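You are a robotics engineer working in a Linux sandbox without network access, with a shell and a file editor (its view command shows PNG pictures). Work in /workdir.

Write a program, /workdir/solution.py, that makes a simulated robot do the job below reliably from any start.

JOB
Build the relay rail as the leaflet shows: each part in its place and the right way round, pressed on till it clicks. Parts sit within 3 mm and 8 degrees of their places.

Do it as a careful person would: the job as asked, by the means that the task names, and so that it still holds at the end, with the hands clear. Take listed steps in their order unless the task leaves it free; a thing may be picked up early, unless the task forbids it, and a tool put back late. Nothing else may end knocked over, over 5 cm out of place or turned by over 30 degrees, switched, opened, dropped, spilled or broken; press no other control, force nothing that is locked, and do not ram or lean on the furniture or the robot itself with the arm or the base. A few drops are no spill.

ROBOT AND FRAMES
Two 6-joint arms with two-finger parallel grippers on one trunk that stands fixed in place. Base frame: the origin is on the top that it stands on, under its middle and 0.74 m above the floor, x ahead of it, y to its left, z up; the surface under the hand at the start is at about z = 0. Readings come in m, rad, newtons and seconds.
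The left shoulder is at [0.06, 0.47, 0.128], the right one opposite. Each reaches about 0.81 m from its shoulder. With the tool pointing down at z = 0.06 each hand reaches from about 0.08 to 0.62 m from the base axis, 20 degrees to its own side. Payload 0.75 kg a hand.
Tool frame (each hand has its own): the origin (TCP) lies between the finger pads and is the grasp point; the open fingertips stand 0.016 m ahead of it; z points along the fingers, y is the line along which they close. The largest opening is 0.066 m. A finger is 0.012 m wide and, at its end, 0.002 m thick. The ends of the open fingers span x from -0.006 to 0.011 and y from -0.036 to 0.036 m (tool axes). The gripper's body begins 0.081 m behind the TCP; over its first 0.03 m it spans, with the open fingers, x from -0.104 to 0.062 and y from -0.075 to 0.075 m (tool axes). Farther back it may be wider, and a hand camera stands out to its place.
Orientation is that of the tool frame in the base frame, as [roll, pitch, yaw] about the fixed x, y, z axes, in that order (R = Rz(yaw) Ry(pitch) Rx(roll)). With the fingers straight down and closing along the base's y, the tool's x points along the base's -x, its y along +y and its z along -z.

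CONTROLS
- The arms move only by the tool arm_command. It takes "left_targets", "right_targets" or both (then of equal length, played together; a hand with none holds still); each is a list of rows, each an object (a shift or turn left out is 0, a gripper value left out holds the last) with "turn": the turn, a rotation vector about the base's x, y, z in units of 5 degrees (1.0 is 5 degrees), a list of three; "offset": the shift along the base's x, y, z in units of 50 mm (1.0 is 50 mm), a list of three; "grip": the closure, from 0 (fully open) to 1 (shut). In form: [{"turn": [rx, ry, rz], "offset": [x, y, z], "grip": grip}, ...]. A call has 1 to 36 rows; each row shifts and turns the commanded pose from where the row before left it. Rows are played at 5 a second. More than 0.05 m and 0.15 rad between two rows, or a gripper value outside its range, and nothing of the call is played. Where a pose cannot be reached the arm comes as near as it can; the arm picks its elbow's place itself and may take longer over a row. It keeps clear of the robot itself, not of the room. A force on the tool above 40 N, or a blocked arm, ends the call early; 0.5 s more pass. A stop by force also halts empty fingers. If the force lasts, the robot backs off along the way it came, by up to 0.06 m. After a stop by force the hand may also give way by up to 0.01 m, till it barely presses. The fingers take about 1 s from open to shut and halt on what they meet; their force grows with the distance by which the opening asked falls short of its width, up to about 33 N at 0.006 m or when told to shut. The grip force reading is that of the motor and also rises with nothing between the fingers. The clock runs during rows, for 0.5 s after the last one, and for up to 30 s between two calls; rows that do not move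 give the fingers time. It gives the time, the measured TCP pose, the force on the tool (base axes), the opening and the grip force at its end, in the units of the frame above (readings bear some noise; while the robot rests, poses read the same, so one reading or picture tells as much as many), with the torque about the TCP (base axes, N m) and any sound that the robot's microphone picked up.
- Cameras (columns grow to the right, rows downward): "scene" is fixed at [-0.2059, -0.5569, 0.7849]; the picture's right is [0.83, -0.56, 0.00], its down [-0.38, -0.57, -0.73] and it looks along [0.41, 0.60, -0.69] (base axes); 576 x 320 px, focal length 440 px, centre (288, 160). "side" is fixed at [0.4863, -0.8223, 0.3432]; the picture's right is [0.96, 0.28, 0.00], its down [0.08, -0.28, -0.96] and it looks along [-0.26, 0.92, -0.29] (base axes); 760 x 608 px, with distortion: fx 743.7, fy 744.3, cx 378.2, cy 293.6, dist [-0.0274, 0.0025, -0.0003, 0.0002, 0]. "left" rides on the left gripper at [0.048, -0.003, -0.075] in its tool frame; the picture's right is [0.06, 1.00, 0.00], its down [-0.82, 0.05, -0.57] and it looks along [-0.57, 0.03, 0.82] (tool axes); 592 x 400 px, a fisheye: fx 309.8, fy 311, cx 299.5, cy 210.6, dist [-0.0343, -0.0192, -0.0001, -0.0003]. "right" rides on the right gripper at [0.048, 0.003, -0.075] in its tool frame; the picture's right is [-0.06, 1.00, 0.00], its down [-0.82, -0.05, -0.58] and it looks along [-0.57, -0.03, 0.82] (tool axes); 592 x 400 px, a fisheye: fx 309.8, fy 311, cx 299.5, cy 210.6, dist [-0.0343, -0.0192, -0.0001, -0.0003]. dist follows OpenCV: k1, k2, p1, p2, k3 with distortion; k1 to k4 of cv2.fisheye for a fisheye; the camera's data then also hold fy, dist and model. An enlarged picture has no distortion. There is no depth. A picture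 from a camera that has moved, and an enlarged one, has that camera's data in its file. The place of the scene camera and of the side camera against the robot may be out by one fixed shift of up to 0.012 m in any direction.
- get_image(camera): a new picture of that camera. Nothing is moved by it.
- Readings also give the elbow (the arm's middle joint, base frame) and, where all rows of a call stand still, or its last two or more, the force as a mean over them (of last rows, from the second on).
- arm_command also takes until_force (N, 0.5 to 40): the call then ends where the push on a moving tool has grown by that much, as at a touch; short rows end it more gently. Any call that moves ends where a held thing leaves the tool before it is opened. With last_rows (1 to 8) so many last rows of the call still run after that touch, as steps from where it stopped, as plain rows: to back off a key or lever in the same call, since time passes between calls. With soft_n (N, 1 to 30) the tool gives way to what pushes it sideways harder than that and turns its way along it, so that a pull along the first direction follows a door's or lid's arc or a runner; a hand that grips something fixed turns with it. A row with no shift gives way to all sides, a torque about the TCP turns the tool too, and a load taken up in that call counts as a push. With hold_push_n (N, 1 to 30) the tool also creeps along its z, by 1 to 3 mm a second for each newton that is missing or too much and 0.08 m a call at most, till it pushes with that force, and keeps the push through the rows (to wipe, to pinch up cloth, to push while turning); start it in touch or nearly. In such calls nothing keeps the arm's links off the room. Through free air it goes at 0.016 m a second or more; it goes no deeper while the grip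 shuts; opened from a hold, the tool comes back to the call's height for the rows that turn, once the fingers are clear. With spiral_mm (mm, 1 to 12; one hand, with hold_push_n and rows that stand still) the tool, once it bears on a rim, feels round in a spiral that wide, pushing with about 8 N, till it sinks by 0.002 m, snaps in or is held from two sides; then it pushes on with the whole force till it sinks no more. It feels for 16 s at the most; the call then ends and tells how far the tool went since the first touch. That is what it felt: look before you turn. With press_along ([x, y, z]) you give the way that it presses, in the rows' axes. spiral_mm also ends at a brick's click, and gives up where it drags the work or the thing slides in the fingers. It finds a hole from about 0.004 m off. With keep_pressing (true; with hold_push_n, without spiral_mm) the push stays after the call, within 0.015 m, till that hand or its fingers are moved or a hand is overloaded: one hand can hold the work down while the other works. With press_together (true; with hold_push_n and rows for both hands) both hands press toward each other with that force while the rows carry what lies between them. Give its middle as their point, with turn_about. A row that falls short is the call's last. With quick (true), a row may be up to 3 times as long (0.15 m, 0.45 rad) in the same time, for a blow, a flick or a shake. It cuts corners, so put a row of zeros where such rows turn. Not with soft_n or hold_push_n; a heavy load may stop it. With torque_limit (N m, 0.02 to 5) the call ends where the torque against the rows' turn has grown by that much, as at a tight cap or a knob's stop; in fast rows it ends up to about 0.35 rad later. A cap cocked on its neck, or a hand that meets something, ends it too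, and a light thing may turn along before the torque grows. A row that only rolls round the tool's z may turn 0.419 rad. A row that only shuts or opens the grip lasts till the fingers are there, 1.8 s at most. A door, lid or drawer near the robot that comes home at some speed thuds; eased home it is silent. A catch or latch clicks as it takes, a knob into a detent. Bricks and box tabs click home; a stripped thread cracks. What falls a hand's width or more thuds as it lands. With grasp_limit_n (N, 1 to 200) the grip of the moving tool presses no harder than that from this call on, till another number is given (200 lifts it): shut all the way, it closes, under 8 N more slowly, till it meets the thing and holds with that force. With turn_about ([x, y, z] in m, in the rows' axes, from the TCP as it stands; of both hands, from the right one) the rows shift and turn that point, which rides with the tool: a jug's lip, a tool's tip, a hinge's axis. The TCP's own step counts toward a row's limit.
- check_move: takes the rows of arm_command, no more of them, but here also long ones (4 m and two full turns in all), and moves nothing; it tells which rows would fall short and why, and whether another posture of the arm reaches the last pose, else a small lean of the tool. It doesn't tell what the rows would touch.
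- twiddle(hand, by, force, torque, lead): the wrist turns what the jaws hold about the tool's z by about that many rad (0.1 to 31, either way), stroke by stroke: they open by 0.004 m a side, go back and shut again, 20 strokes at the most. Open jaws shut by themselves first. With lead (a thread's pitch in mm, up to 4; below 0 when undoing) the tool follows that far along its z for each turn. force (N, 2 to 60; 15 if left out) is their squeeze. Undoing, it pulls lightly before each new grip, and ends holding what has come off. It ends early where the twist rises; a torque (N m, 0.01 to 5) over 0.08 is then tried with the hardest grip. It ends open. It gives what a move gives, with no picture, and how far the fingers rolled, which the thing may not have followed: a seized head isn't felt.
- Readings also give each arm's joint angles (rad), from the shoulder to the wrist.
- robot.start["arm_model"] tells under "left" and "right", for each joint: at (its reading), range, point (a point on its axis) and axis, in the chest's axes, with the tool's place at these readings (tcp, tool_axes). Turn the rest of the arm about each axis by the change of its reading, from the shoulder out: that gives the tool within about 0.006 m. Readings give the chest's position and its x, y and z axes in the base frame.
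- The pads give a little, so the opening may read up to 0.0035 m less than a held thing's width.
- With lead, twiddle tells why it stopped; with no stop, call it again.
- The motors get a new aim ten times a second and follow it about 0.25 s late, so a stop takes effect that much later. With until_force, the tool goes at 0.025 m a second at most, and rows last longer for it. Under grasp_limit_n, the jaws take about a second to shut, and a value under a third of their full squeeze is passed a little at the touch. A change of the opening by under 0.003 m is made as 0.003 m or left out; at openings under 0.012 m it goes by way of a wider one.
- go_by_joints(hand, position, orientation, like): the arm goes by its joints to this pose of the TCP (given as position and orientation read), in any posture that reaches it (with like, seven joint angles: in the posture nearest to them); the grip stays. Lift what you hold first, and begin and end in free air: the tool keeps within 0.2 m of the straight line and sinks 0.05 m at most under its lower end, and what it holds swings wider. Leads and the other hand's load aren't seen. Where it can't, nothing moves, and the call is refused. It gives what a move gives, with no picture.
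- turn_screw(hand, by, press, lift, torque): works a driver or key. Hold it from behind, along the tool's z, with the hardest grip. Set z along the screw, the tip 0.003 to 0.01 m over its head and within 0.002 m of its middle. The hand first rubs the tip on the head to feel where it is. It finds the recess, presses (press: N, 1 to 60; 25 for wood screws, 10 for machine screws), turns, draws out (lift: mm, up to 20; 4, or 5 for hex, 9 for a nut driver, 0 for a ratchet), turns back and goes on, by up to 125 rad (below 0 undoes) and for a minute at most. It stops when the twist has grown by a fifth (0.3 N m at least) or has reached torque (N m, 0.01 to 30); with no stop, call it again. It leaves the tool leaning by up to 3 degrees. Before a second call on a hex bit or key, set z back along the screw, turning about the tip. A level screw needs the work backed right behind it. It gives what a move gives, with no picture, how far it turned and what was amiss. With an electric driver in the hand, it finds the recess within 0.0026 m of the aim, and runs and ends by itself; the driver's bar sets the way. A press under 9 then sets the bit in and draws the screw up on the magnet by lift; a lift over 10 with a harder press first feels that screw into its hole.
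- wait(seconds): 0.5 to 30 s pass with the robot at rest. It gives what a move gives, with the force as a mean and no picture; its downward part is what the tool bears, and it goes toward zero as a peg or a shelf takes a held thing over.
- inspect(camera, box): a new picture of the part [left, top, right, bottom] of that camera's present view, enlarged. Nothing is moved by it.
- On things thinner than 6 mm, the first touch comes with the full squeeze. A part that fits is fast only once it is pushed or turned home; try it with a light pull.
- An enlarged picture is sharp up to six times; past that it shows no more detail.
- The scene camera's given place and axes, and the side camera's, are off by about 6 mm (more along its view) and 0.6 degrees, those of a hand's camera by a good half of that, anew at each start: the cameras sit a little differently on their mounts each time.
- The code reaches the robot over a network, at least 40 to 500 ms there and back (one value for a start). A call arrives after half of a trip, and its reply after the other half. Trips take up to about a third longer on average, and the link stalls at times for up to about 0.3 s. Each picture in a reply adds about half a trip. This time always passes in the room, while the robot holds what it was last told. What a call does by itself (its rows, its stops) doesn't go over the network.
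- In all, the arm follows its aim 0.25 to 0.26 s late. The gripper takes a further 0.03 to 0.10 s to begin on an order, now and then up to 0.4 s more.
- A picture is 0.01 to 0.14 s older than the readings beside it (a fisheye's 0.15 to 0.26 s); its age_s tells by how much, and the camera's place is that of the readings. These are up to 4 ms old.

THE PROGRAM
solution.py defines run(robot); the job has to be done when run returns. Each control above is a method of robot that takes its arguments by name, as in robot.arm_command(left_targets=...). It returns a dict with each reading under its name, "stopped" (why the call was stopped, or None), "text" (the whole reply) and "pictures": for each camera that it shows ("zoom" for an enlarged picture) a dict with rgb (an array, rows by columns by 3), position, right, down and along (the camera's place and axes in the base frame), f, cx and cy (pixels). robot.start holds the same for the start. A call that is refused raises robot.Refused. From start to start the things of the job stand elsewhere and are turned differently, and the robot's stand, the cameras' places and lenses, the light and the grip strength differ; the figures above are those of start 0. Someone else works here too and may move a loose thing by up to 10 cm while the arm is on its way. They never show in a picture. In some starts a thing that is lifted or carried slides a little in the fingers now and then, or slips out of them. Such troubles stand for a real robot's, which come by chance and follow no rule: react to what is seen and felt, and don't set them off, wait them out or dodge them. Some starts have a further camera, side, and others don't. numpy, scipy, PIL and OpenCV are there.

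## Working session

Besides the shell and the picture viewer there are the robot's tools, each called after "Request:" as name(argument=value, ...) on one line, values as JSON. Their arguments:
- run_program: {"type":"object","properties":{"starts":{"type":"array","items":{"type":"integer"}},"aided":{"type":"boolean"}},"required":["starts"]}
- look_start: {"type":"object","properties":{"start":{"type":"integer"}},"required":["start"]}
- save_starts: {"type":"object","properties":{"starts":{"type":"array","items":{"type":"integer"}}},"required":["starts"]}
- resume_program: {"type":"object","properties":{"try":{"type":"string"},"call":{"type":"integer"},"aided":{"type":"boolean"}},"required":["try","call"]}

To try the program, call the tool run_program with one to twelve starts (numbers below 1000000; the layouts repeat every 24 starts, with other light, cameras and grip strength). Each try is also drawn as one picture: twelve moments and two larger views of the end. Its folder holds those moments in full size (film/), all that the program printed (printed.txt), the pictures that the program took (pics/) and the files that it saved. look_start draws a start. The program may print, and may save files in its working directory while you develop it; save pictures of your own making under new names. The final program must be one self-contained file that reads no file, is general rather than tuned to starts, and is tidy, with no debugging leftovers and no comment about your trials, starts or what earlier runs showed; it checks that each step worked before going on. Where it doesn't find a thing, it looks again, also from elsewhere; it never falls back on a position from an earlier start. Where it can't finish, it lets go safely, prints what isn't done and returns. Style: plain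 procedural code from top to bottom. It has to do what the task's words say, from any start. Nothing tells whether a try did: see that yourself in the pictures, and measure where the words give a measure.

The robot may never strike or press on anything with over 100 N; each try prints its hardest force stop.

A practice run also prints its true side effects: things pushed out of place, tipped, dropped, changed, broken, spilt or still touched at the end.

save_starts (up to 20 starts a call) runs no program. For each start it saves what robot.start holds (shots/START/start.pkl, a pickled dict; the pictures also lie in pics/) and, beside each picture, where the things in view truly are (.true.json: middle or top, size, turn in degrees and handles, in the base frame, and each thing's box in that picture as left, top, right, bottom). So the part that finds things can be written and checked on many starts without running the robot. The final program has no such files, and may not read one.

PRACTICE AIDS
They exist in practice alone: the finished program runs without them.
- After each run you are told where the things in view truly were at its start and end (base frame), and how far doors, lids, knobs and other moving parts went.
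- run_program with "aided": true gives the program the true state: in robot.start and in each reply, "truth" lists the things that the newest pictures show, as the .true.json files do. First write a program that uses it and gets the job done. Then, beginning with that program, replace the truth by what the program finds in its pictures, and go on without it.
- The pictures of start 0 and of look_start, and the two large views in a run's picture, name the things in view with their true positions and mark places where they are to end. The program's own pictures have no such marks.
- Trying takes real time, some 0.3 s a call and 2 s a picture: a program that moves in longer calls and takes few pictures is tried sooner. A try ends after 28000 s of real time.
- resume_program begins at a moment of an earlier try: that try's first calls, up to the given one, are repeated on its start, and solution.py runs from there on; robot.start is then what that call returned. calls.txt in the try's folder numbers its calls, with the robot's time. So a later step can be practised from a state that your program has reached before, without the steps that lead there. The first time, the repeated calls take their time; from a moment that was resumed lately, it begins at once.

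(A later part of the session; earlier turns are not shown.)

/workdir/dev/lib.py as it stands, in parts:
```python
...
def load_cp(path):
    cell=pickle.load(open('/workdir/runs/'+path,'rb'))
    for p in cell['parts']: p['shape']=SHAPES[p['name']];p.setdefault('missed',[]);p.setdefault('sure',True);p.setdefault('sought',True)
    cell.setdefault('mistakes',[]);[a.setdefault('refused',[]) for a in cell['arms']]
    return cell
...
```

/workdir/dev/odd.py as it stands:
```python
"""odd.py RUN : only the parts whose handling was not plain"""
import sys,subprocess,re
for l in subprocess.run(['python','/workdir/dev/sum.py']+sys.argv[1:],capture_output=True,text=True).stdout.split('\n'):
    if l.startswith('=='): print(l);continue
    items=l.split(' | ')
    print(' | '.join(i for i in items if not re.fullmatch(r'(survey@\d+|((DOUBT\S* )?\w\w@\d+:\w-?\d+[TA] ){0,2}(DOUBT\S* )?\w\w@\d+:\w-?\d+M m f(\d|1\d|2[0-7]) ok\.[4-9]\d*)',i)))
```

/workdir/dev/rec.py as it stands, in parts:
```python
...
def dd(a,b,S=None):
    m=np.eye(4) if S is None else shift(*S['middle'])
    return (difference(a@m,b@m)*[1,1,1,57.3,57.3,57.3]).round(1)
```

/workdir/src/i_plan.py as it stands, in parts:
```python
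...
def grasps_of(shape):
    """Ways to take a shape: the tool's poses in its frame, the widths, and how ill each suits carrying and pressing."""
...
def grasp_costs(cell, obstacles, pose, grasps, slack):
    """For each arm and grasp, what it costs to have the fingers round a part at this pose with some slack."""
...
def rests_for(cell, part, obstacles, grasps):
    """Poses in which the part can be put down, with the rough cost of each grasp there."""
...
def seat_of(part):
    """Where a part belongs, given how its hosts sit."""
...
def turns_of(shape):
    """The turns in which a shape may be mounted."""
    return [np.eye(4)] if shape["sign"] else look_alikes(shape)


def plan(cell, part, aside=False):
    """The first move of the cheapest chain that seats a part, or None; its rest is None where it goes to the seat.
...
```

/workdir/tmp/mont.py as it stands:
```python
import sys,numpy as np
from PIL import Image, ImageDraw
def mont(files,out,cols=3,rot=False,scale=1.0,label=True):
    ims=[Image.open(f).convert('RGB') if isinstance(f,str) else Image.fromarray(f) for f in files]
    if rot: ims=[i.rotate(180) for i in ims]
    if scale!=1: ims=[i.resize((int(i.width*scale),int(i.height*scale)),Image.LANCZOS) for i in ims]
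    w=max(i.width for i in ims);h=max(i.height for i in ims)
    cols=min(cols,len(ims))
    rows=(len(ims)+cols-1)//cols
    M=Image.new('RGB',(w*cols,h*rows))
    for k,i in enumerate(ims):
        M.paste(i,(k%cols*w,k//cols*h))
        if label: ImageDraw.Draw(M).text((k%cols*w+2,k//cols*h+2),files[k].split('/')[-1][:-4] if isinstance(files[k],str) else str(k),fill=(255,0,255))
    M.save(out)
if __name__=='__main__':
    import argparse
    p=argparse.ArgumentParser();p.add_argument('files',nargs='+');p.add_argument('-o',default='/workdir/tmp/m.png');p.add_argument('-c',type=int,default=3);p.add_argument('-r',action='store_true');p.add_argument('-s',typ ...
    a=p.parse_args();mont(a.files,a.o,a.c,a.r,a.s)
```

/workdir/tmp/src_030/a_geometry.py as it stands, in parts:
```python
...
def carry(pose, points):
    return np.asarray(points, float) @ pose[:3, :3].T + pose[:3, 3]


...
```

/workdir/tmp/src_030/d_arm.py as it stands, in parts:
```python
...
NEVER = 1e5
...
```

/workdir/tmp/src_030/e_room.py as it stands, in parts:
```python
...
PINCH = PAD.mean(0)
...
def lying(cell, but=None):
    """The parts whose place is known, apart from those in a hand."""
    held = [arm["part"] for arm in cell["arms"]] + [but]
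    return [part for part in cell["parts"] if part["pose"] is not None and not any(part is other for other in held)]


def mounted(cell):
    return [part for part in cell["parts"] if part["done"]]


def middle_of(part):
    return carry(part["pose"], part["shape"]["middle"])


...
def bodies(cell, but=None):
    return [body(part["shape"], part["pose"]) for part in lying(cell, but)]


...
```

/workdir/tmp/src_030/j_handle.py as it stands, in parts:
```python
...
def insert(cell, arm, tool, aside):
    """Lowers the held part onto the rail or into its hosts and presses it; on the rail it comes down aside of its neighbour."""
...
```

Request:
run_program(starts=[131,132,133,134,136,137,138])

```text
start 131: the program ran to its end; ended at 2521 s after 1249 calls; force stops 0; side effects: none; picture: runs/030_start131/film.png
truly, at the start (base frame, m): end stop middle [0.192, 0.211, 0.021], turned -106.0 degrees; earth terminal middle [0.278, 0.22, 0.008], turned -47.0 degrees; neutral terminal middle [0.119, 0.315, 0.008], turned -116.0 degrees; line terminal middle [0.132, 0.113, 0.008], turned 137.0 degrees; line terminal middle [0.359, 0.427, 0.008], turned 8.0 degrees; fuse terminal middle [0.266, 0.334, 0.009], turned -89.0 degrees; rail power supply middle [0.094, -0.112, 0.018], turned 32.0 degrees; rail socket middle [0.427, -0.293, 0.016], turned 28.0 degrees; rail socket middle [0.273, -0.311, 0.016], turned 90.0 degrees; rail socket middle [0.15, -0.233, 0.01], turned 156.0 degrees; end stop middle [0.221, 0.388, 0.021], turned -111.0 degrees; terminal bridge middle [0.362, 0.023, 0.005], turned -154.0 degrees; fuse carrier middle [0.236, 0.101, 0.016], turned 58.0 degrees; lamp module middle [0.369, 0.122, 0.005], turned -3.0 degrees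; lamp module middle [0.449, 0.333, 0.005], turned 106.0 degrees; lamp module middle [0.272, -0.052, 0.014], turned -4.0 degrees
truly, at the end (base frame, m): end stop middle [0.275, -0.124, 0.032], turned 90.0 degrees; earth terminal middle [0.275, 0.111, 0.039], turned 90.0 degrees; neutral terminal middle [0.275, 0.095, 0.039], turned 90.0 degrees; line terminal middle [0.275, 0.078, 0.039], turned -90.0 degrees; line terminal middle [0.275, 0.062, 0.039], turned 90.0 degrees; fuse terminal middle [0.275, 0.044, 0.034], turned -90.0 degrees; rail power supply middle [0.275, 0.009, 0.041], turned -90.0 degrees; rail socket middle [0.275, -0.036, 0.027], turned -90.0 degrees; rail socket middle [0.275, -0.077, 0.027], turned -90.0 degrees; rail socket middle [0.275, -0.109, 0.027], turned -90.0 degrees; end stop middle [0.275, 0.124, 0.032], turned -90.0 degrees; terminal bridge middle [0.275, 0.07, 0.069], turned 90.0 degrees; fuse carrier middle [0.275, 0.044, 0.064], turned -90.0 degrees; lamp module middle [0.255, -0.035, 0.049], turned 90.0 degrees; lamp module middle [0.256, -0.076, 0.049], turned 90.0 degrees; lamp module middle [0.256, -0.108, 0.049], turned 90.0 degrees
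All parts are mounted.
real 1755 cpu 172 MB 430

start 132: the program ran to its end; ended at 2146 s after 1173 calls; force stops 0; side effects: none; picture: runs/030_start132/film.png
truly, at the start (base frame, m): end stop middle [0.219, 0.312, 0.021], turned -74.0 degrees; earth terminal middle [0.52, 0.315, 0.008], turned 131.0 degrees; neutral terminal middle [0.141, 0.119, 0.008], turned 168.0 degrees; line terminal middle [0.336, 0.225, 0.008], turned 4.0 degrees; line terminal middle [0.338, 0.406, 0.008], turned -168.0 degrees; fuse terminal middle [0.105, 0.309, 0.009], turned -87.0 degrees; rail power supply middle [0.543, -0.321, 0.018], turned 107.0 degrees; rail socket middle [0.086, -0.267, 0.016], turned 15.0 degrees; rail socket middle [0.141, -0.066, 0.016], turned 8.0 degrees; rail socket middle [0.239, -0.308, 0.01], turned 175.0 degrees; end stop middle [0.344, 0.308, 0.021], turned -71.0 degrees; terminal bridge middle [0.245, 0.204, 0.005], turned 22.0 degrees; fuse carrier middle [0.415, 0.285, 0.008], turned -171.0 degrees; lamp module middle [0.454, -0.288, 0.005], turned -55.0 degrees; lamp module middle [0.156, 0.026, 0.005], turned 111.0 degrees; lamp module middle [0.147, 0.234, 0.005], turned 87.0 degrees
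truly, at the end (base frame, m): end stop middle [0.275, 0.124, 0.032], turned 90.0 degrees; earth terminal middle [0.275, 0.111, 0.039], turned 90.0 degrees; neutral terminal middle [0.275, 0.094, 0.039], turned -90.0 degrees; line terminal middle [0.275, 0.078, 0.039], turned -90.0 degrees; line terminal middle [0.275, 0.062, 0.039], turned 90.0 degrees; fuse terminal middle [0.275, 0.044, 0.034], turned 90.0 degrees; rail power supply middle [0.275, 0.009, 0.041], turned -90.0 degrees; rail socket middle [0.275, -0.036, 0.027], turned -90.0 degrees; rail socket middle [0.275, -0.077, 0.027], turned -90.0 degrees; rail socket middle [0.275, -0.109, 0.027], turned -90.0 degrees; end stop middle [0.275, -0.124, 0.032], turned 90.0 degrees; terminal bridge middle [0.275, 0.07, 0.069], turned 90.0 degrees; fuse carrier middle [0.275, 0.044, 0.065], turned 90.0 degrees; lamp module middle [0.256, -0.036, 0.049], turned 90.0 degrees; lamp module middle [0.256, -0.077, 0.049], turned -90.0 degrees; lamp module middle [0.255, -0.109, 0.049], turned 89.0 degrees
All parts are mounted.
real 1544 cpu 128 MB 438

start 133: the program ran to its end; ended at 2515 s after 1324 calls; force stops 0; side effects: none; picture: runs/030_start133/film.png
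truly, at the start (base frame, m): end stop middle [0.252, 0.345, 0.021], turned -65.0 degrees; earth terminal middle [0.434, 0.364, 0.008], turned -106.0 degrees; neutral terminal middle [0.54, 0.277, 0.008], turned 85.0 degrees; line terminal middle [0.254, 0.432, 0.008], turned -36.0 degrees; line terminal middle [0.425, 0.279, 0.008], turned 4.0 degrees; fuse terminal middle [0.118, 0.212, 0.009], turned -147.0 degrees; rail power supply middle [0.06, -0.129, 0.018], turned -95.0 degrees; rail socket middle [0.387, -0.299, 0.016], turned 143.0 degrees; rail socket middle [0.197, -0.308, 0.016], turned -52.0 degrees; rail socket middle [0.186, -0.198, 0.01], turned -80.0 degrees; end stop middle [0.271, 0.241, 0.021], turned -55.0 degrees; terminal bridge middle [0.243, 0.177, 0.005], turned 12.0 degrees; fuse carrier middle [0.347, -0.005, 0.013], turned 0.0 degrees; lamp module middle [0.277, -0.109, 0.014], turned -20.0 degrees; lamp module middle [0.214, -0.076, 0.013], turned -94.0 degrees; lamp module middle [0.36, 0.184, 0.005], turned 110.0 degrees
truly, at the end (base frame, m): end stop middle [0.275, -0.124, 0.032], turned 90.0 degrees; earth terminal middle [0.275, 0.111, 0.039], turned 91.0 degrees; neutral terminal middle [0.275, 0.094, 0.039], turned 90.0 degrees; line terminal middle [0.275, 0.062, 0.039], turned 90.0 degrees; line terminal middle [0.275, 0.078, 0.039], turned -90.0 degrees; fuse terminal middle [0.275, 0.044, 0.034], turned -90.0 degrees; rail power supply middle [0.275, 0.009, 0.041], turned -90.0 degrees; rail socket middle [0.275, -0.036, 0.027], turned -90.0 degrees; rail socket middle [0.275, -0.077, 0.027], turned -90.0 degrees; rail socket middle [0.275, -0.109, 0.027], turned -90.0 degrees; end stop middle [0.275, 0.124,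 0.032], turned -90.0 degrees; terminal bridge middle [0.275, 0.07, 0.069], turned 90.0 degrees; fuse carrier middle [0.275, 0.044, 0.065], turned -90.0 degrees; lamp module middle [0.256, -0.035, 0.049], turned 90.0 degrees; lamp module middle [0.255, -0.077, 0.049], turned 90.0 degrees; lamp module middle [0.256, -0.109, 0.049], turned 91.0 degrees
All parts are mounted.
real 1738 cpu 171 MB 439

start 134: the program ran to its end; ended at 2147 s after 1237 calls; force stops 0; side effects: none; picture: runs/030_start134/film.png
truly, at the start (base frame, m): end stop middle [0.25, 0.324, 0.021], turned -83.0 degrees; earth terminal middle [0.45, 0.229, 0.008], turned 33.0 degrees; neutral terminal middle [0.395, 0.422, 0.008], turned 140.0 degrees; line terminal middle [0.097, 0.323, 0.008], turned -42.0 degrees; line terminal middle [0.124, 0.131, 0.008], turned 4.0 degrees; fuse terminal middle [0.142, 0.015, 0.009], turned 36.0 degrees; rail power supply middle [0.049, -0.261, 0.018], turned -73.0 degrees; rail socket middle [0.305, -0.305, 0.016], turned -49.0 degrees; rail socket middle [0.475, -0.309, 0.016], turned -101.0 degrees; rail socket middle [0.177, -0.243, 0.01], turned 65.0 degrees; end stop middle [0.256, 0.406, 0.021], turned -69.0 degrees; terminal bridge middle [0.332, 0.233, 0.005], turned -76.0 degrees; fuse carrier middle [0.438, 0.3, 0.008], turned -56.0 degrees; lamp module middle [0.186, 0.185, 0.005], turned 141.0 degrees; lamp module middle [0.31, 0.349, 0.005], turned -78.0 degrees; lamp module middle [0.309, 0.148, 0.013], turned -60.0 degrees
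truly, at the end (base frame, m): end stop middle [0.275, -0.124, 0.032], turned 90.0 degrees; earth terminal middle [0.275, 0.111, 0.039], turned 90.0 degrees; neutral terminal middle [0.275, 0.095, 0.039], turned 90.0 degrees; line terminal middle [0.275, 0.062, 0.039], turned -90.0 degrees; line terminal middle [0.275, 0.078, 0.039], turned 90.0 degrees; fuse terminal middle [0.275, 0.044, 0.034], turned 90.0 degrees; rail power supply middle [0.275, 0.009, 0.041], turned -90.0 degrees; rail socket middle [0.275, -0.036, 0.027], turned -90.0 degrees; rail socket middle [0.275, -0.077, 0.027], turned -90.0 degrees; rail socket middle [0.275, -0.109, 0.027], turned -90.0 degrees; end stop middle [0.275, 0.124, 0.032], turned -90.0 degrees; terminal bridge middle [0.275, 0.07, 0.069], turned 90.0 degrees; fuse carrier middle [0.275, 0.044, 0.065], turned 90.0 degrees; lamp module middle [0.256, -0.036, 0.049], turned 90.0 degrees; lamp module middle [0.256, -0.076, 0.049], turned 90.0 degrees; lamp module middle [0.256, -0.109, 0.049], turned 90.0 degrees
All parts are mounted.
real 1609 cpu 160 MB 435

start 136: the program ran to its end; ended at 2432 s after 1329 calls; force stops 0; side effects: none; picture: runs/030_start136/film.png
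truly, at the start (base frame, m): end stop middle [0.175, 0.165, 0.021], turned -60.0 degrees; earth terminal middle [0.128, 0.077, 0.008], turned -110.0 degrees; neutral terminal middle [0.424, 0.418, 0.008], turned 74.0 degrees; line terminal middle [0.31, 0.476, 0.008], turned 68.0 degrees; line terminal middle [0.4, 0.279, 0.008], turned -2.0 degrees; fuse terminal middle [0.453, 0.002, 0.009], turned -2.0 degrees; rail power supply middle [0.134, -0.073, 0.018], turned -70.0 degrees; rail socket middle [0.097, -0.25, 0.016], turned 18.0 degrees; rail socket middle [0.52, -0.271, 0.016], turned -93.0 degrees; rail socket middle [0.25, -0.246, 0.01], turned -6.0 degrees; end stop middle [0.22, 0.281, 0.021], turned -64.0 degrees; terminal bridge middle [0.216, 0.064, 0.014], turned -116.0 degrees; fuse carrier middle [0.351, 0.187, 0.008], turned 123.0 degrees; lamp module middle [0.446, 0.161, 0.005], turned -89.0 degrees; lamp module middle [0.318, -0.201, 0.005], turned 83.0 degrees; lamp module middle [0.444, 0.094, 0.005], turned 146.0 degrees
truly, at the end (base frame, m): end stop middle [0.275, 0.124, 0.032], turned 91.0 degrees; earth terminal middle [0.275, 0.111, 0.039], turned -89.0 degrees; neutral terminal middle [0.275, 0.095, 0.039], turned -90.0 degrees; line terminal middle [0.275, 0.078, 0.039], turned -90.0 degrees; line terminal middle [0.275, 0.062, 0.039], turned -90.0 degrees; fuse terminal middle [0.275, 0.044, 0.034], turned 90.0 degrees; rail power supply middle [0.275, 0.009, 0.041], turned -90.0 degrees; rail socket middle [0.275, -0.036, 0.027], turned -90.0 degrees; rail socket middle [0.275, -0.077, 0.027], turned -90.0 degrees; rail socket middle [0.275, -0.109, 0.027], turned -90.0 degrees; end stop middle [0.275, -0.124, 0.032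], turned 90.0 degrees; terminal bridge middle [0.275, 0.07, 0.069], turned 91.0 degrees; fuse carrier middle [0.275, 0.044, 0.065], turned 90.0 degrees; lamp module middle [0.256, -0.036, 0.049], turned 90.0 degrees; lamp module middle [0.256, -0.076, 0.049], turned -90.0 degrees; lamp module middle [0.255, -0.108, 0.049], turned -90.0 degrees
All parts are mounted.
real 1722 cpu 159 MB 446

start 137: the program ran to its end; ended at 2111 s after 1235 calls; force stops 0; side effects: none; picture: runs/030_start137/film.png
truly, at the start (base frame, m): end stop middle [0.285, 0.236, 0.021], turned -61.0 degrees; earth terminal middle [0.133, 0.269, 0.008], turned -2.0 degrees; neutral terminal middle [0.164, 0.071, 0.008], turned 157.0 degrees; line terminal middle [0.231, 0.443, 0.008], turned 160.0 degrees; line terminal middle [0.368, 0.267, 0.008], turned 177.0 degrees; fuse terminal middle [0.122, 0.182, 0.009], turned 16.0 degrees; rail power supply middle [0.042, -0.187, 0.018], turned 144.0 degrees; rail socket middle [0.407, -0.265, 0.016], turned 2.0 degrees; rail socket middle [0.485, -0.352, 0.016], turned -60.0 degrees; rail socket middle [0.155, -0.341, 0.01], turned 31.0 degrees; end stop middle [0.367, 0.391, 0.021], turned -119.0 degrees; terminal bridge middle [0.446, 0.077, 0.005], turned 23.0 degrees; fuse carrier middle [0.356, 0.177, 0.008], turned 23.0 degrees; lamp module middle [0.349, -0.358, 0.005], turned -56.0 degrees; lamp module middle [0.33, 0.036, 0.013], turned -64.0 degrees; lamp module middle [0.196, 0.204, 0.005], turned -68.0 degrees
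truly, at the end (base frame, m): end stop middle [0.275, 0.124, 0.032], turned 90.0 degrees; earth terminal middle [0.275, 0.111, 0.039], turned 91.0 degrees; neutral terminal middle [0.275, 0.094, 0.039], turned 91.0 degrees; line terminal middle [0.275, 0.062, 0.039], turned -90.0 degrees; line terminal middle [0.275, 0.078, 0.039], turned -90.0 degrees; fuse terminal middle [0.275, 0.044, 0.034], turned 90.0 degrees; rail power supply middle [0.275, 0.009, 0.041], turned -90.0 degrees; rail socket middle [0.275, -0.036, 0.027], turned -90.0 degrees; rail socket middle [0.275, -0.077, 0.027], turned -90.0 degrees; rail socket middle [0.275, -0.109, 0.027], turned -90.0 degrees; end stop middle [0.275, -0.124, 0.032], turned 90.0 degrees; terminal bridge middle [0.275, 0.07, 0.069], turned -90.0 degrees; fuse carrier middle [0.276, 0.044, 0.064], turned 90.0 degrees; lamp module middle [0.255, -0.035, 0.049], turned 90.0 degrees; lamp module middle [0.256, -0.076, 0.049], turned 91.0 degrees; lamp module middle [0.255, -0.108, 0.049], turned 90.0 degrees
All parts are mounted.
real 1528 cpu 131 MB 438

start 138: the program ran to its end; ended at 1779 s after 1056 calls; force stops 0; side effects: none; picture: runs/030_start138/film.png
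truly, at the start (base frame, m): end stop middle [0.242, 0.306, 0.021], turned -121.0 degrees; earth terminal middle [0.12, 0.174, 0.008], turned 99.0 degrees; neutral terminal middle [0.242, 0.469, 0.008], turned -146.0 degrees; line terminal middle [0.348, 0.153, 0.028], turned 20.0 degrees; line terminal middle [0.238, 0.231, 0.008], turned -109.0 degrees; fuse terminal middle [0.144, 0.294, 0.009], turned 7.0 degrees; rail power supply middle [0.396, -0.255, 0.018], turned 110.0 degrees; rail socket middle [0.312, -0.353, 0.016], turned -87.0 degrees; rail socket middle [0.18, -0.224, 0.016], turned -5.0 degrees; rail socket middle [0.136, -0.349, 0.01], turned 58.0 degrees; end stop middle [0.322, 0.264, 0.021], turned -85.0 degrees; terminal bridge middle [0.329, 0.217, 0.005], turned -164.0 degrees; fuse carrier middle [0.398, 0.286, 0.008], turned -174.0 degrees; lamp module middle [0.246, -0.026, 0.013], turned 9.0 degrees; lamp module middle [0.489, 0.283, 0.005], turned -44.0 degrees; lamp module middle [0.376, 0.226, 0.005], turned 163.0 degrees
truly, at the end (base frame, m): end stop middle [0.275, -0.124, 0.032], turned -90.0 degrees; earth terminal middle [0.275, 0.111, 0.039], turned 90.0 degrees; neutral terminal middle [0.275, 0.094, 0.039], turned -90.0 degrees; line terminal middle [0.275, 0.062, 0.039], turned 90.0 degrees; line terminal middle [0.275, 0.078, 0.039], turned -90.0 degrees; fuse terminal middle [0.275, 0.044, 0.034], turned -90.0 degrees; rail power supply middle [0.275, 0.009, 0.041], turned -91.0 degrees; rail socket middle [0.275, -0.036, 0.027], turned -90.0 degrees; rail socket middle [0.275, -0.077, 0.027], turned -90.0 degrees; rail socket middle [0.275, -0.109, 0.027], turned -90.0 degrees; end stop middle [0.275, 0.124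, 0.032], turned 90.0 degrees; terminal bridge middle [0.275, 0.07, 0.069], turned 90.0 degrees; fuse carrier middle [0.275, 0.044, 0.065], turned 90.0 degrees; lamp module middle [0.256, -0.036, 0.049], turned 90.0 degrees; lamp module middle [0.256, -0.077, 0.049], turned 90.0 degrees; lamp module middle [0.256, -0.109, 0.049], turned 90.0 degrees
All parts are mounted.
real 1316 cpu 102 MB 439
```

```bash
cd /workdir; python dev/odd.py 030 | cut -c1-900; cat > dev/leaf.py <<'E'
import glob,cv2,sys,numpy as np
rows=[]
for d in sorted(glob.glob('/workdir/runs/%s_start*'%sys.argv[1])):
    a,b=cv2.imread(d+'/z_leaf.png'),cv2.imread(d+'/z_rail.png')
    e=[cv2.resize(cv2.imread(f),(240,240),interpolation=cv2.INTER_AREA) for f in sorted(glob.glob(d+'/v*done*.jpg'))[-2:]]
    r=np.hstack([a,b]+e);cv2.putText(r,d[-3:],(3,18),0,.6,(0,0,255),2);rows.append(r)
cv2.imwrite('/workdir/tmp/m.png',np.vstack(rows))
E
python dev/leaf.py 030
```

```text
== 030_start131
fc@117:L25A survey@139 | lt@311:L22T lt@335:L1M m f18 ok.38 | ft@440:L20T DOUBT LOST-yl ft@468:L0M m f6 ok.55 | yl@545:R78A MISS(19.6/15.0) cr@564:R21A yl@592:R97A MISS(19.6/15.0) yl@611:R86A ks@633:R0M m f12 ok.63 | nr gs@709:R13M m f18 ok.52 | end@1245 2511s
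== 030_start132
wr@517:R29A ks@540:R0M m nr f18 ok.58 | end@1169 2135s
== 030_start133
lt@309:L23T LOST-lt lt@331:L69T lt@363:L-3M m f18 ok.61 | DOUBT LOST-yl DOUBT ks@572:R0M m nr f15 ok.57 | rl@612:R86A MISS(7.8/30.0) rl@634:R48A rl@653:R58A bs@676:R0M m f15 ok.78 | end@1320 2504s
== 030_start134
DOUBT yl@132:L27A survey@152 | lt@321:L40M m f30 ok.68 | REFUSED nr lt@367:L22T lt@397:R1M m*2 f24 ok.7 | ft@447:L124M m ok.66 | PUSH-ft ok.61 | f10 ok.61 | nr bs@648:R0M m f21 ok.75 | gs@691:R24T gs@713:R-2M m DROP LOST-gs nr gs@740:R-4M m f12 ok.64 | DOUBT es@784:L8M m*2 f12 ok.62 | gl@952:L11M m*2 f12 ok.55 | end@1233 2137s
== 030_start136
ft@467:R41T ft@485:L52T ft@511:L20T DROP LOST-ft ft@534:L21T ft@564:L-5M m f24 ok.49 | gs@786:R16M m DROP LOST-gs nr gs@811:R14M m f12 ok.67 | es@851:L10M m*2 f12 ok.64 | end@1325 2420s
== 030_start137
end@1231 2101s
== 030_start138
lt@366:L3M m f15 ok.36 | nr bs@587:R0M m f21 ok.77 | end@1052 1769s
```

View /workdir/tmp/m.png

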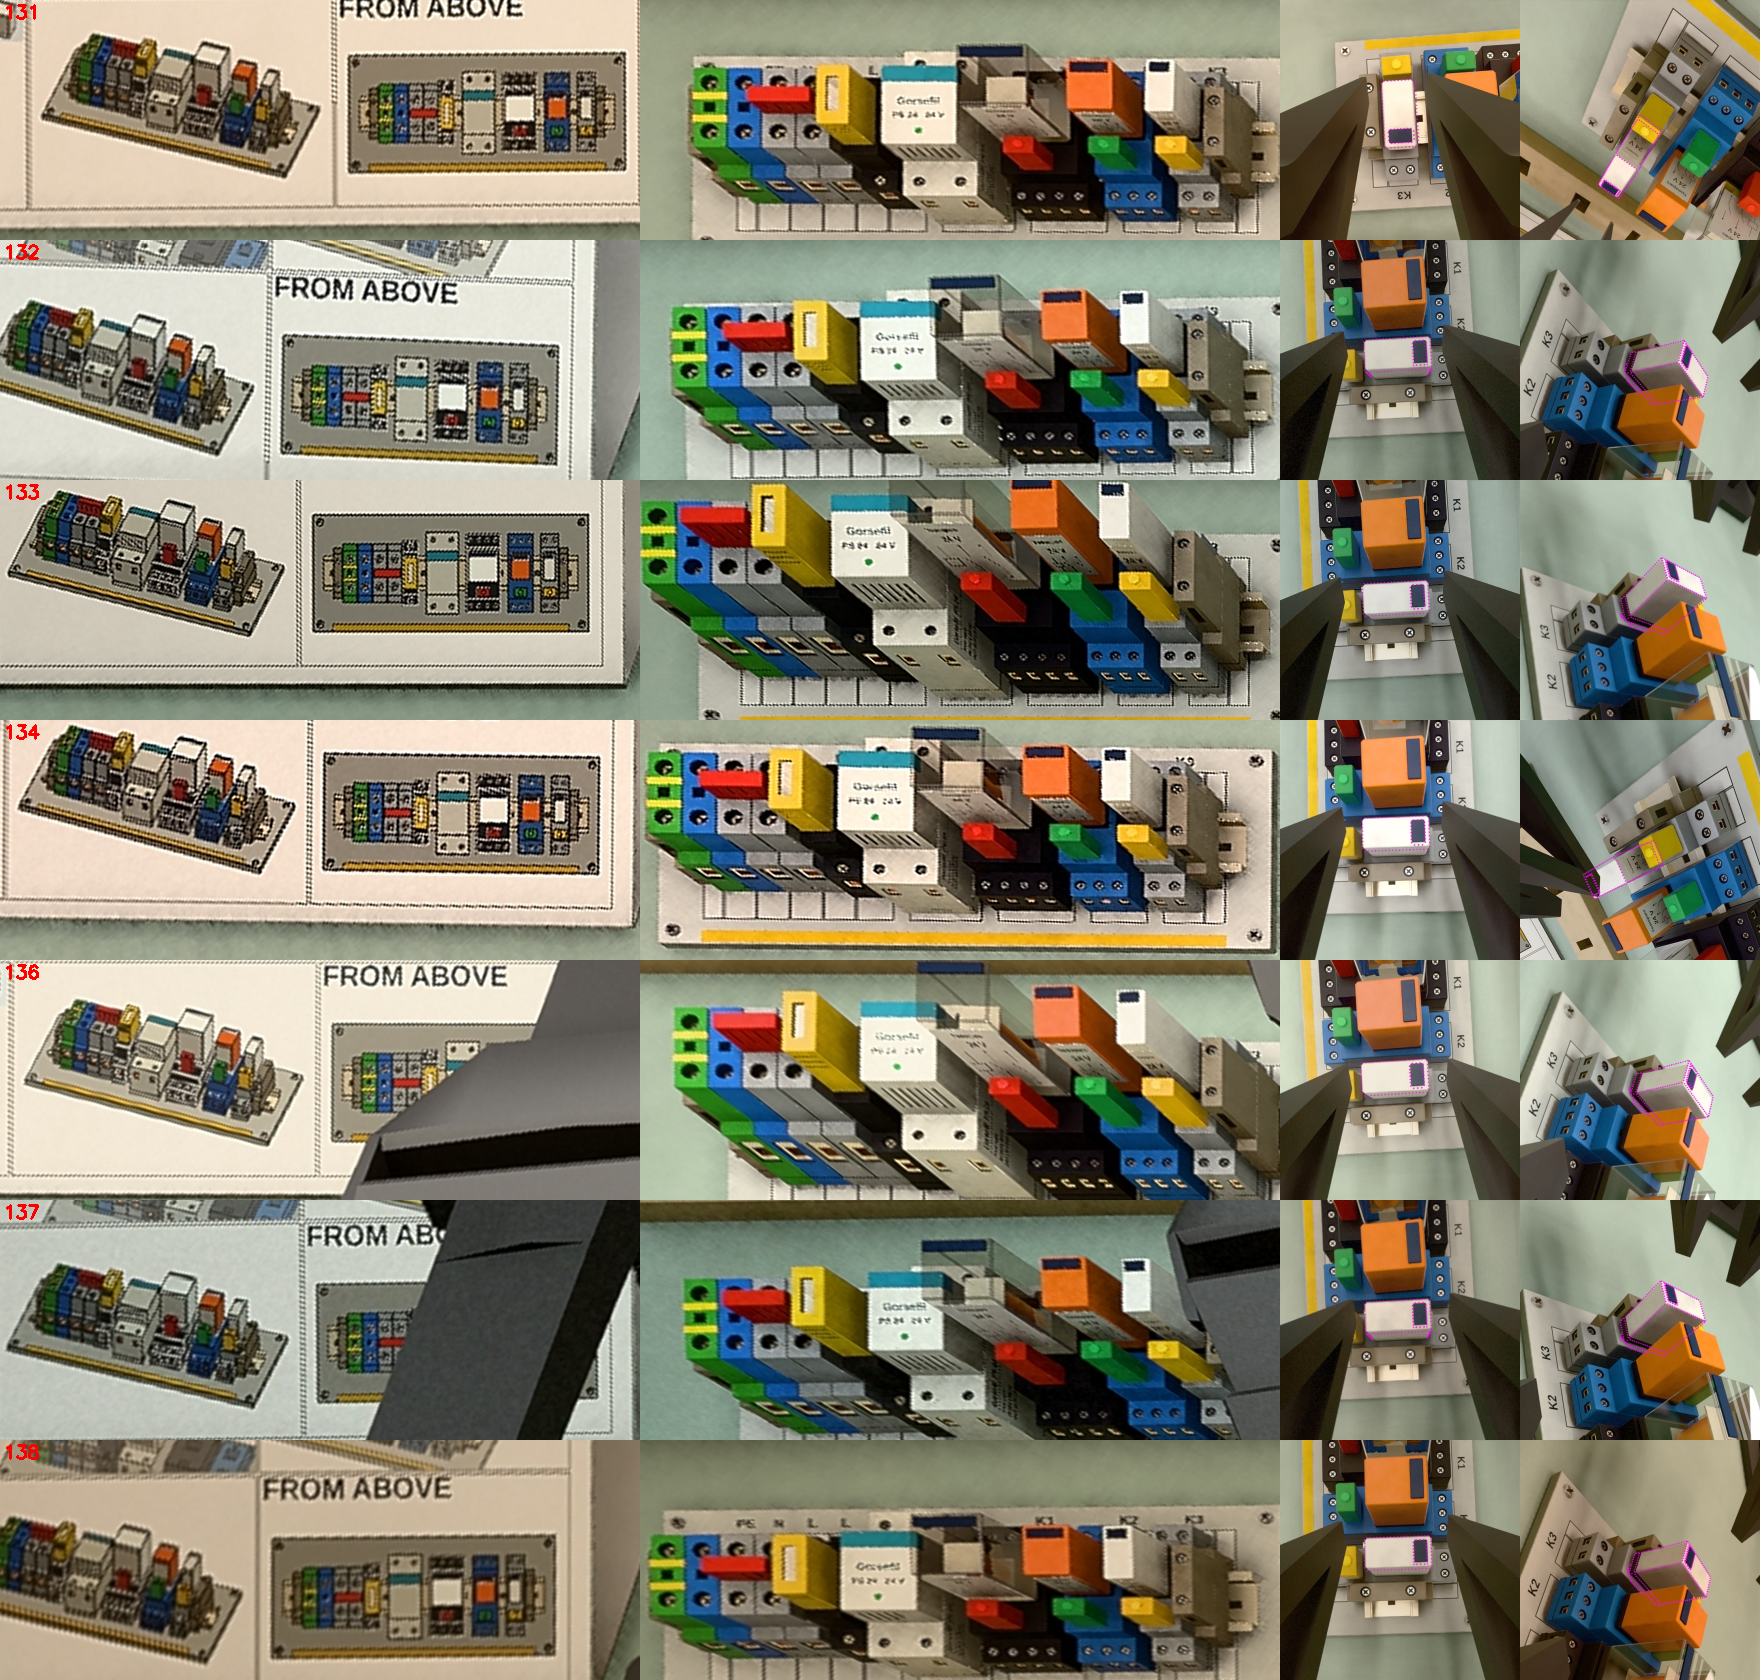

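```bash
cd /workdir && f(){ awk -v a=$2 -v b=$3 '{n=substr($1,2)+0; if(n>=a&&n<=b)print}' runs/$1/log.txt | grep -v 'register\|refit\|way\|colour\|steer' | sed -E 's/array//g; s/ +/ /g' | cut -c1-200; }; f 030_start134 713 745; echo; f 030_start136 786 815; echo; f 030_start136 511 534; echo;  f 030_start134 321 345; echo; f 030_start134 447 500; cat tmp/drops.py
```

```text
[713 1297] measure grey socket 0.57 [ 0.6 0.1 -0.5 0.1 -0. -0.1] gap [-0.7] [0. 0. 1.]
[713 1297] PLAN grey socket 2 ('right', -2, True, ([ 0. , 0. , 27.8]), ([ 0., 0., -1.]))
[721 1311] take [ 0.7 -0.5 0.02] width 53.0 52.6
[722 1313] mount cost 0.0
[723 1316] REPLY stopped in row 8 (right hand): the held thing left the tool; the commanded pose is now the measured one []
[723 1316] LOST grey socket [120.51 -0.03 75.97]
[724 1317] no route right [ 1.01 0.28 1.71 -0.01 1.2 -0.55] [ 1.01 0.28 1.72 -0.01 1.16 -0.55]
[724 1317] CHECKPOINT 
[730 1328] found grey socket 0.6 [177.64 -30.26 15.89] [ 0. -0. 1.]
[740 1341] measure grey socket 0.58 [-0. -0. -0.6 0. -0.1 -0. ] gap [-0.7] [0. 0. 1.]
[740 1341] gone bridge 0.02 1
[740 1341] PLAN grey socket 3 ('right', -4, True, ([ 0. , 0. , 27.8]), ([ 0., 0., -1.]))

[786 1460] measure grey socket 0.6 [ 0.1 -0.8 -0.4 -1.3 0.3 -0.1] gap [-1.2] [ 1. -0. -0.02]
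[786 1460] PLAN grey socket 1 ('right', 16, True, ([ 0., 0., 30.]), ([-0.87, 0. , -0.5 ]))
[794 1475] take [ 0.25 -0.38 0.32] width 53.0 52.8
[795 1478] mount cost 1.5
[796 1480] REPLY stopped in row 9 (right hand): the held thing left the tool; the commanded pose is now the measured one []
[796 1480] LOST grey socket [190.2 -17.6 80.73]
[797 1481] no route right [ 0.61 0.2 1.98 0.62 1.32 -0.21] [ 0.66 0.14 2.36 1.7 0.82 -2.46]
[797 1481] CHECKPOINT 
[804 1493] found grey socket 0.64 [207.09 -22.03 9.44] [ 1. -0. -0.]
[811 1501] measure grey socket 0.61 [ 0.3 0. 0. -0.2 -0.1 -0. ] gap [-0.69] [ 1. -0. -0.01]
[811 1501] PLAN grey socket 2 ('right', 14, True, ([ 0., 0., 30.]), ([-0.87, 0. , -0.5 ]))

[511 976] measure fuse terminal 0.71 [-0.6 -1.5 -1.1 0.4 0.3 -0.2] gap [-1.91] [ 1. -0.01 0.01]
[511 976] PLAN fuse terminal 3 ('left', 20, False, ([ 3.15, 0. , 36. ]), ([-0.64, 0. , -0.77]))
[518 989] take [ 0.23 -0.09 -0.44] width 44.0 43.2
[519 991] REPLY stopped in row 7 (left hand): the held thing left the tool; the commanded pose is now the measured one []
[519 991] LOST fuse terminal [-150.06 -177.83 55.2 ]
[519 991] CHECKPOINT 
[524 999] found fuse terminal 0.8 [-159.52 -193.14 7.89] [-1. -0.01 -0.02]
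[534 1014] measure fuse terminal 0.73 [-0.1 -0.4 -0.6 2. 0.2 -0.8] gap [-2.05] [-1. 0.01 0.01]
[534 1014] PLAN fuse terminal 4 ('left', 21, False, ([-3.15, 0. , 36. ]), ([ 0.77, 0. , -0.64]))

[321 642] measure line terminal 0.61 [ 0.1 -0.1 -0.2 0.7 -0.1 0.1] gap [-2.68] [ 1. -0. 0.01]
[321 642] PLAN line terminal 1 ('left', 40, True, ([ 2.7, 0. , 45. ]), ([-0.87, 0. , -0.5 ]))
[329 659] take [-0.65 -0.85 0.11] width 46.0 45.4
[330 661] mount cost 16.86
[335 675] hold 0.56 [ 0.7 -0. -0.4 -0.8 -4.5 -0.2]
[339 682] down [ 2.8 0.1 2.1 0.1 0. -0. ]
[342 685] press 3 [ 2. -0.2 2.7 0.3 -0.4 -0.2] [6.0, -12.2, 0.5]
[343 686] press 6 [ 2. -0.3 2.7 0.3 -0.3 -0.2] [9.8, -17.2, -3.2]
[344 688] press 9 [ 2. -0.4 2.4 0.8 -0.2 -0.2] [4.9, -12.9, 1.6]
[345 689] press 12 [ 2.1 -0.3 1.3 1.4 0. -0.6] [5.7, -11.0, 7.2]

[447 849] measure fuse terminal 0.81 [ 0.4 0.2 -0.7 0.6 0.5 0.1] gap [-2.51] [-1. -0. 0.01]
[447 849] PLAN fuse terminal 1 ('left', 124, True, ([ 0., 0., 44.]), ([ 0.87, 0. , -0.5 ]))
[454 869] take [ 0.66 0.44 -0.56] width 44.0 43.2
[455 872] mount cost 50.25
[460 884] hold 0.72 [-1.6 -0.1 -0.8 -1.2 0.4 -0.2]
[464 891] down [ 3.9 0.3 2.3 0. -0.2 -0.2]
[467 894] press 3 [ 1.8 0.2 2.4 0.2 -0.5 0.2] [8.9, -14.7, -8.3]
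[468 896] press 6 [ 1.6 0.4 2.2 0.5 -0.1 0.3] [7.7, -17.8, -7.5]
[469 897] press 9 [ 1.3 0.3 1.9 0.7 -0. -0.1] [0.8, -8.3, 6.8]
[470 898] press 12 [ 1.3 0.4 1.5 0.7 -0. 0. ] [3.2, -8.6, 7.8]
[471 899] press 15 [ 1. 0.4 1.1 0.6 -0.1 -0.1] [0.5, -12.3, 11.9]
[472 900] press 18 [ 1.1 0.5 1. 0.6 -0.1 -0.1] [1.3, -7.7, 16.9]
[473 902] press 21 [ 1.1 0.6 1. 0.6 -0.1 0. ] [2.3, -8.7, 18.9]
[474 903] press 24 [ 1.2 0.7 1. 0.6 -0.1 0.1] [4.4, -7.1, 22.8]
[475 904] press 27 [ 1. 0.5 0.9 0.6 -0.1 0.1] [1.6, -11.1, 26.2]
[476 905] press 30 [ 1. 0.5 0.8 0.5 -0. 0.1] [-1.3, -6.8, 24.8]
[481 910] EXAMINE fuse terminal True 0.66 [0.09 0.06 1.05] clicks 5 6
[481 910] PUSH fuse terminal left 5.85
[487 928] EXAMINE fuse terminal True 0.61 [0.01 0.07 1.11] clicks 5 6
[492 936] press 4 [ 1.2 0.4 3.1 0.1 -0.3 -0.2] [-4.9, 13.6, 2.8]
[493 937] press 7 [ 1.8 0.4 2.4 0.2 -0.4 -0.2] [4.1, -9.5, 14.0]
[494 938] REPLY None ['heard: snap']
[494 938] press 10 [ 0.9 0.2 2.1 0.2 -0.2 -0.2] [0.9, -2.1, 13.6]
[499 943] EXAMINE fuse terminal True 0.61 [-0.17 0.03 -0.05] clicks 6 6
[499 943] CHECKPOINT 
import glob,re
for f in sorted(glob.glob('runs/02[1457]_*/log.txt')):
    L=open(f).read().split('\n');plan=take=hold=None;n=0
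    for l in L:
        if ' PLAN ' in l: plan=l;hold=None
        if '] take ' in l: take=l;n+=1
        if '] hold ' in l: hold=l
        if 'left the tool' in l or 'thud' in l:
            print(f[5:16],'take#',n,re.sub(r'array|\s+',' ',plan)[:110],'|',take.split(']')[0],take.split('width')[1],'|',l.split(']')[0],'thud' in l,bool(hold))
```

```bash
cd /workdir && cat > tmp/p134.py <<'E'
import sys;sys.path.insert(0,'/workdir/dev')
import lib
from lib import *
d='030_start134'
k=max(n for n in [int(f.split('cp')[-1][:-4]) for f in glob.glob('/workdir/runs/%s/cp*.pkl'%d)] if n<447)
c=load_cp('%s/cp%d.pkl'%(d,k));p=c['parts'][5];p['tries']=1
print(k,middle_of(p),p['pose'][:3,:3],[a['shoulder'][:3,3] for a in c['arms']])
for q in lying(c): 
    if not q['done']: print(q['name'],middle_of(q).round())
g=grasps_of(p['shape']);obs=c['fixtures']+bodies(c,p)
t=np.minimum(grasp_costs(c,obs,p['pose'],g,14),grasp_costs(c,obs,p['pose'],g,7)+2.5);n=len(g['widths'])
print('takes',np.sort(t)[:8].round(),(t<NEVER).sum())
for i in np.argsort(t)[:6]: print(i//n,carry(g['tools'][i%n],PINCH),g['tools'][i%n][:3,2],g['widths'][i%n],t[i].round())
gc=lib.grasp_costs;cnt=[0]
def spy(*a): cnt[0]+=1;return gc(*a)
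lib.grasp_costs=spy
m=plan(c,p);print(c['cost'],m['rest'] is None,cnt)
E
python tmp/p134.py
```

```text
438 [ -15.   -133.47    7.47] [[ 0.01 -0.81 -0.59]
 [-0.   -0.59  0.81]
 [-1.   -0.   -0.  ]] [array([-471.22, -209.75,  126.56]), array([ 470.03, -220.77,  127.56])]
fuse terminal [ -15. -133.    7.]
power supply [ 261. -226.   17.]
black socket [305.  30.  15.]
blue socket [310. 199.  15.]
grey socket [243. -98.   9.]
end stop [-323.  -25.   21.]
bridge [-232.   57.    5.]
fuse carrier [-299.  163.   11.]
red lamp [-184.  -88.    5.]
green lamp [-348.   36.    7.]
yellow lamp [ 107. -192.    3.]
clear relay [85. 27. 38.]
orange relay [209.  54.  11.]
white relay [39. 85.  7.]
takes [0. 0. 0. 0. 0. 0. 0. 0.] 170
1 [-3.15  0.   39.6 ] [1. 0. 0.] 44.0 0.0
1 [-3.15  0.   44.  ] [1. 0. 0.] 44.0 0.0
1 [ 0.   0.  39.6] [1. 0. 0.] 44.0 0.0
1 [ 0.  0. 44.] [1. 0. 0.] 44.0 0.0
1 [-7.  0. 36.] [1. 0. 0.] 44.0 0.0
1 [-7.   0.  39.6] [1. 0. 0.] 44.0 0.0Traceback (most recent call last):
  File "/workdir/tmp/p134.py", line 17, in <module>
    m=plan(c,p);print(c['cost'],m['rest'] is None,cnt)
                                ~^^^^^^^^
TypeError: 'NoneType' object is not subscriptable
```

```bash
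cd /workdir && cat > tmp/p134b.py <<'E'
exec(open('/workdir/tmp/p134.py').read().split("print(k,")[0])
g=grasps_of(p['shape']);obs=c['fixtures']+bodies(c,p);n=len(g['widths'])
ends=np.array([grasp_costs(c,obs,seat_of(p)@e,g,5) for e in turns_of(p['shape'])]);last=ends.min(0)+np.tile(g['carrying']+g['pressing'],2)
for i in np.argsort(last)[:6]: print(i//n,carry(g['tools'][i%n],PINCH),g['tools'][i%n][:3,2],g['widths'][i%n],last[i].round(1))
for q in mounted(c): print(q['name'],dd(q['pose'],q['place']))
rests,costs=rests_for(c,p,obs,g);print(len(rests),(rests[:,2,2]>.9).sum());v=(costs+last).min(1);print(np.sort(v)[:10].round())
for r in np.argsort(v)[:6]: print(rests[r][:3,3],rests[r][2,:3],(grasp_costs(c,obs,rests[r],g,14)+last).min())
E
python tmp/p134b.py
```

```text
0 [ 0.  0. 36.] [-0.34  0.   -0.94] 44.0 3.6
1 [ 0.  0. 36.] [-0.34  0.   -0.94] 44.0 3.6
0 [ 0.  0. 36.] [ 0.34  0.   -0.94] 44.0 3.6
1 [ 0.  0. 36.] [ 0.34  0.   -0.94] 44.0 3.6
1 [ 0.   0.  39.6] [-0.34  0.   -0.94] 44.0 3.9
0 [ 0.   0.  39.6] [-0.34  0.   -0.94] 44.0 3.9
end stop [ 0.2 -0.   0.   0.   0.   0. ]
earth terminal [ 0.1 -0.   0.   0.   0.   0. ]
neutral terminal [-0.1  0.   0.   0.   0.   0. ]
line terminal [0.2 0.  0.  0.  0.  0. ]
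line terminal [0. 0. 0. 0. 0. 0.]
648 240
[5. 5. 5. 5. 5. 5. 5. 5. 5. 5.]
[  40. -134.    0.] [0. 0. 1.] 3.8047882546760414
[  40. -134.    0.] [0. 0. 1.] 3.804788254676028
[  40. -134.    0.] [0. 0. 1.] 3.8047882546760414
[  40. -134.    0.] [0. 0. 1.] 3.804788254676028
[  40. -134.    0.] [0. 0. 1.] 3.804788254676028
[  40. -134.    0.] [0. 0. 1.] 3.804788254676028
```

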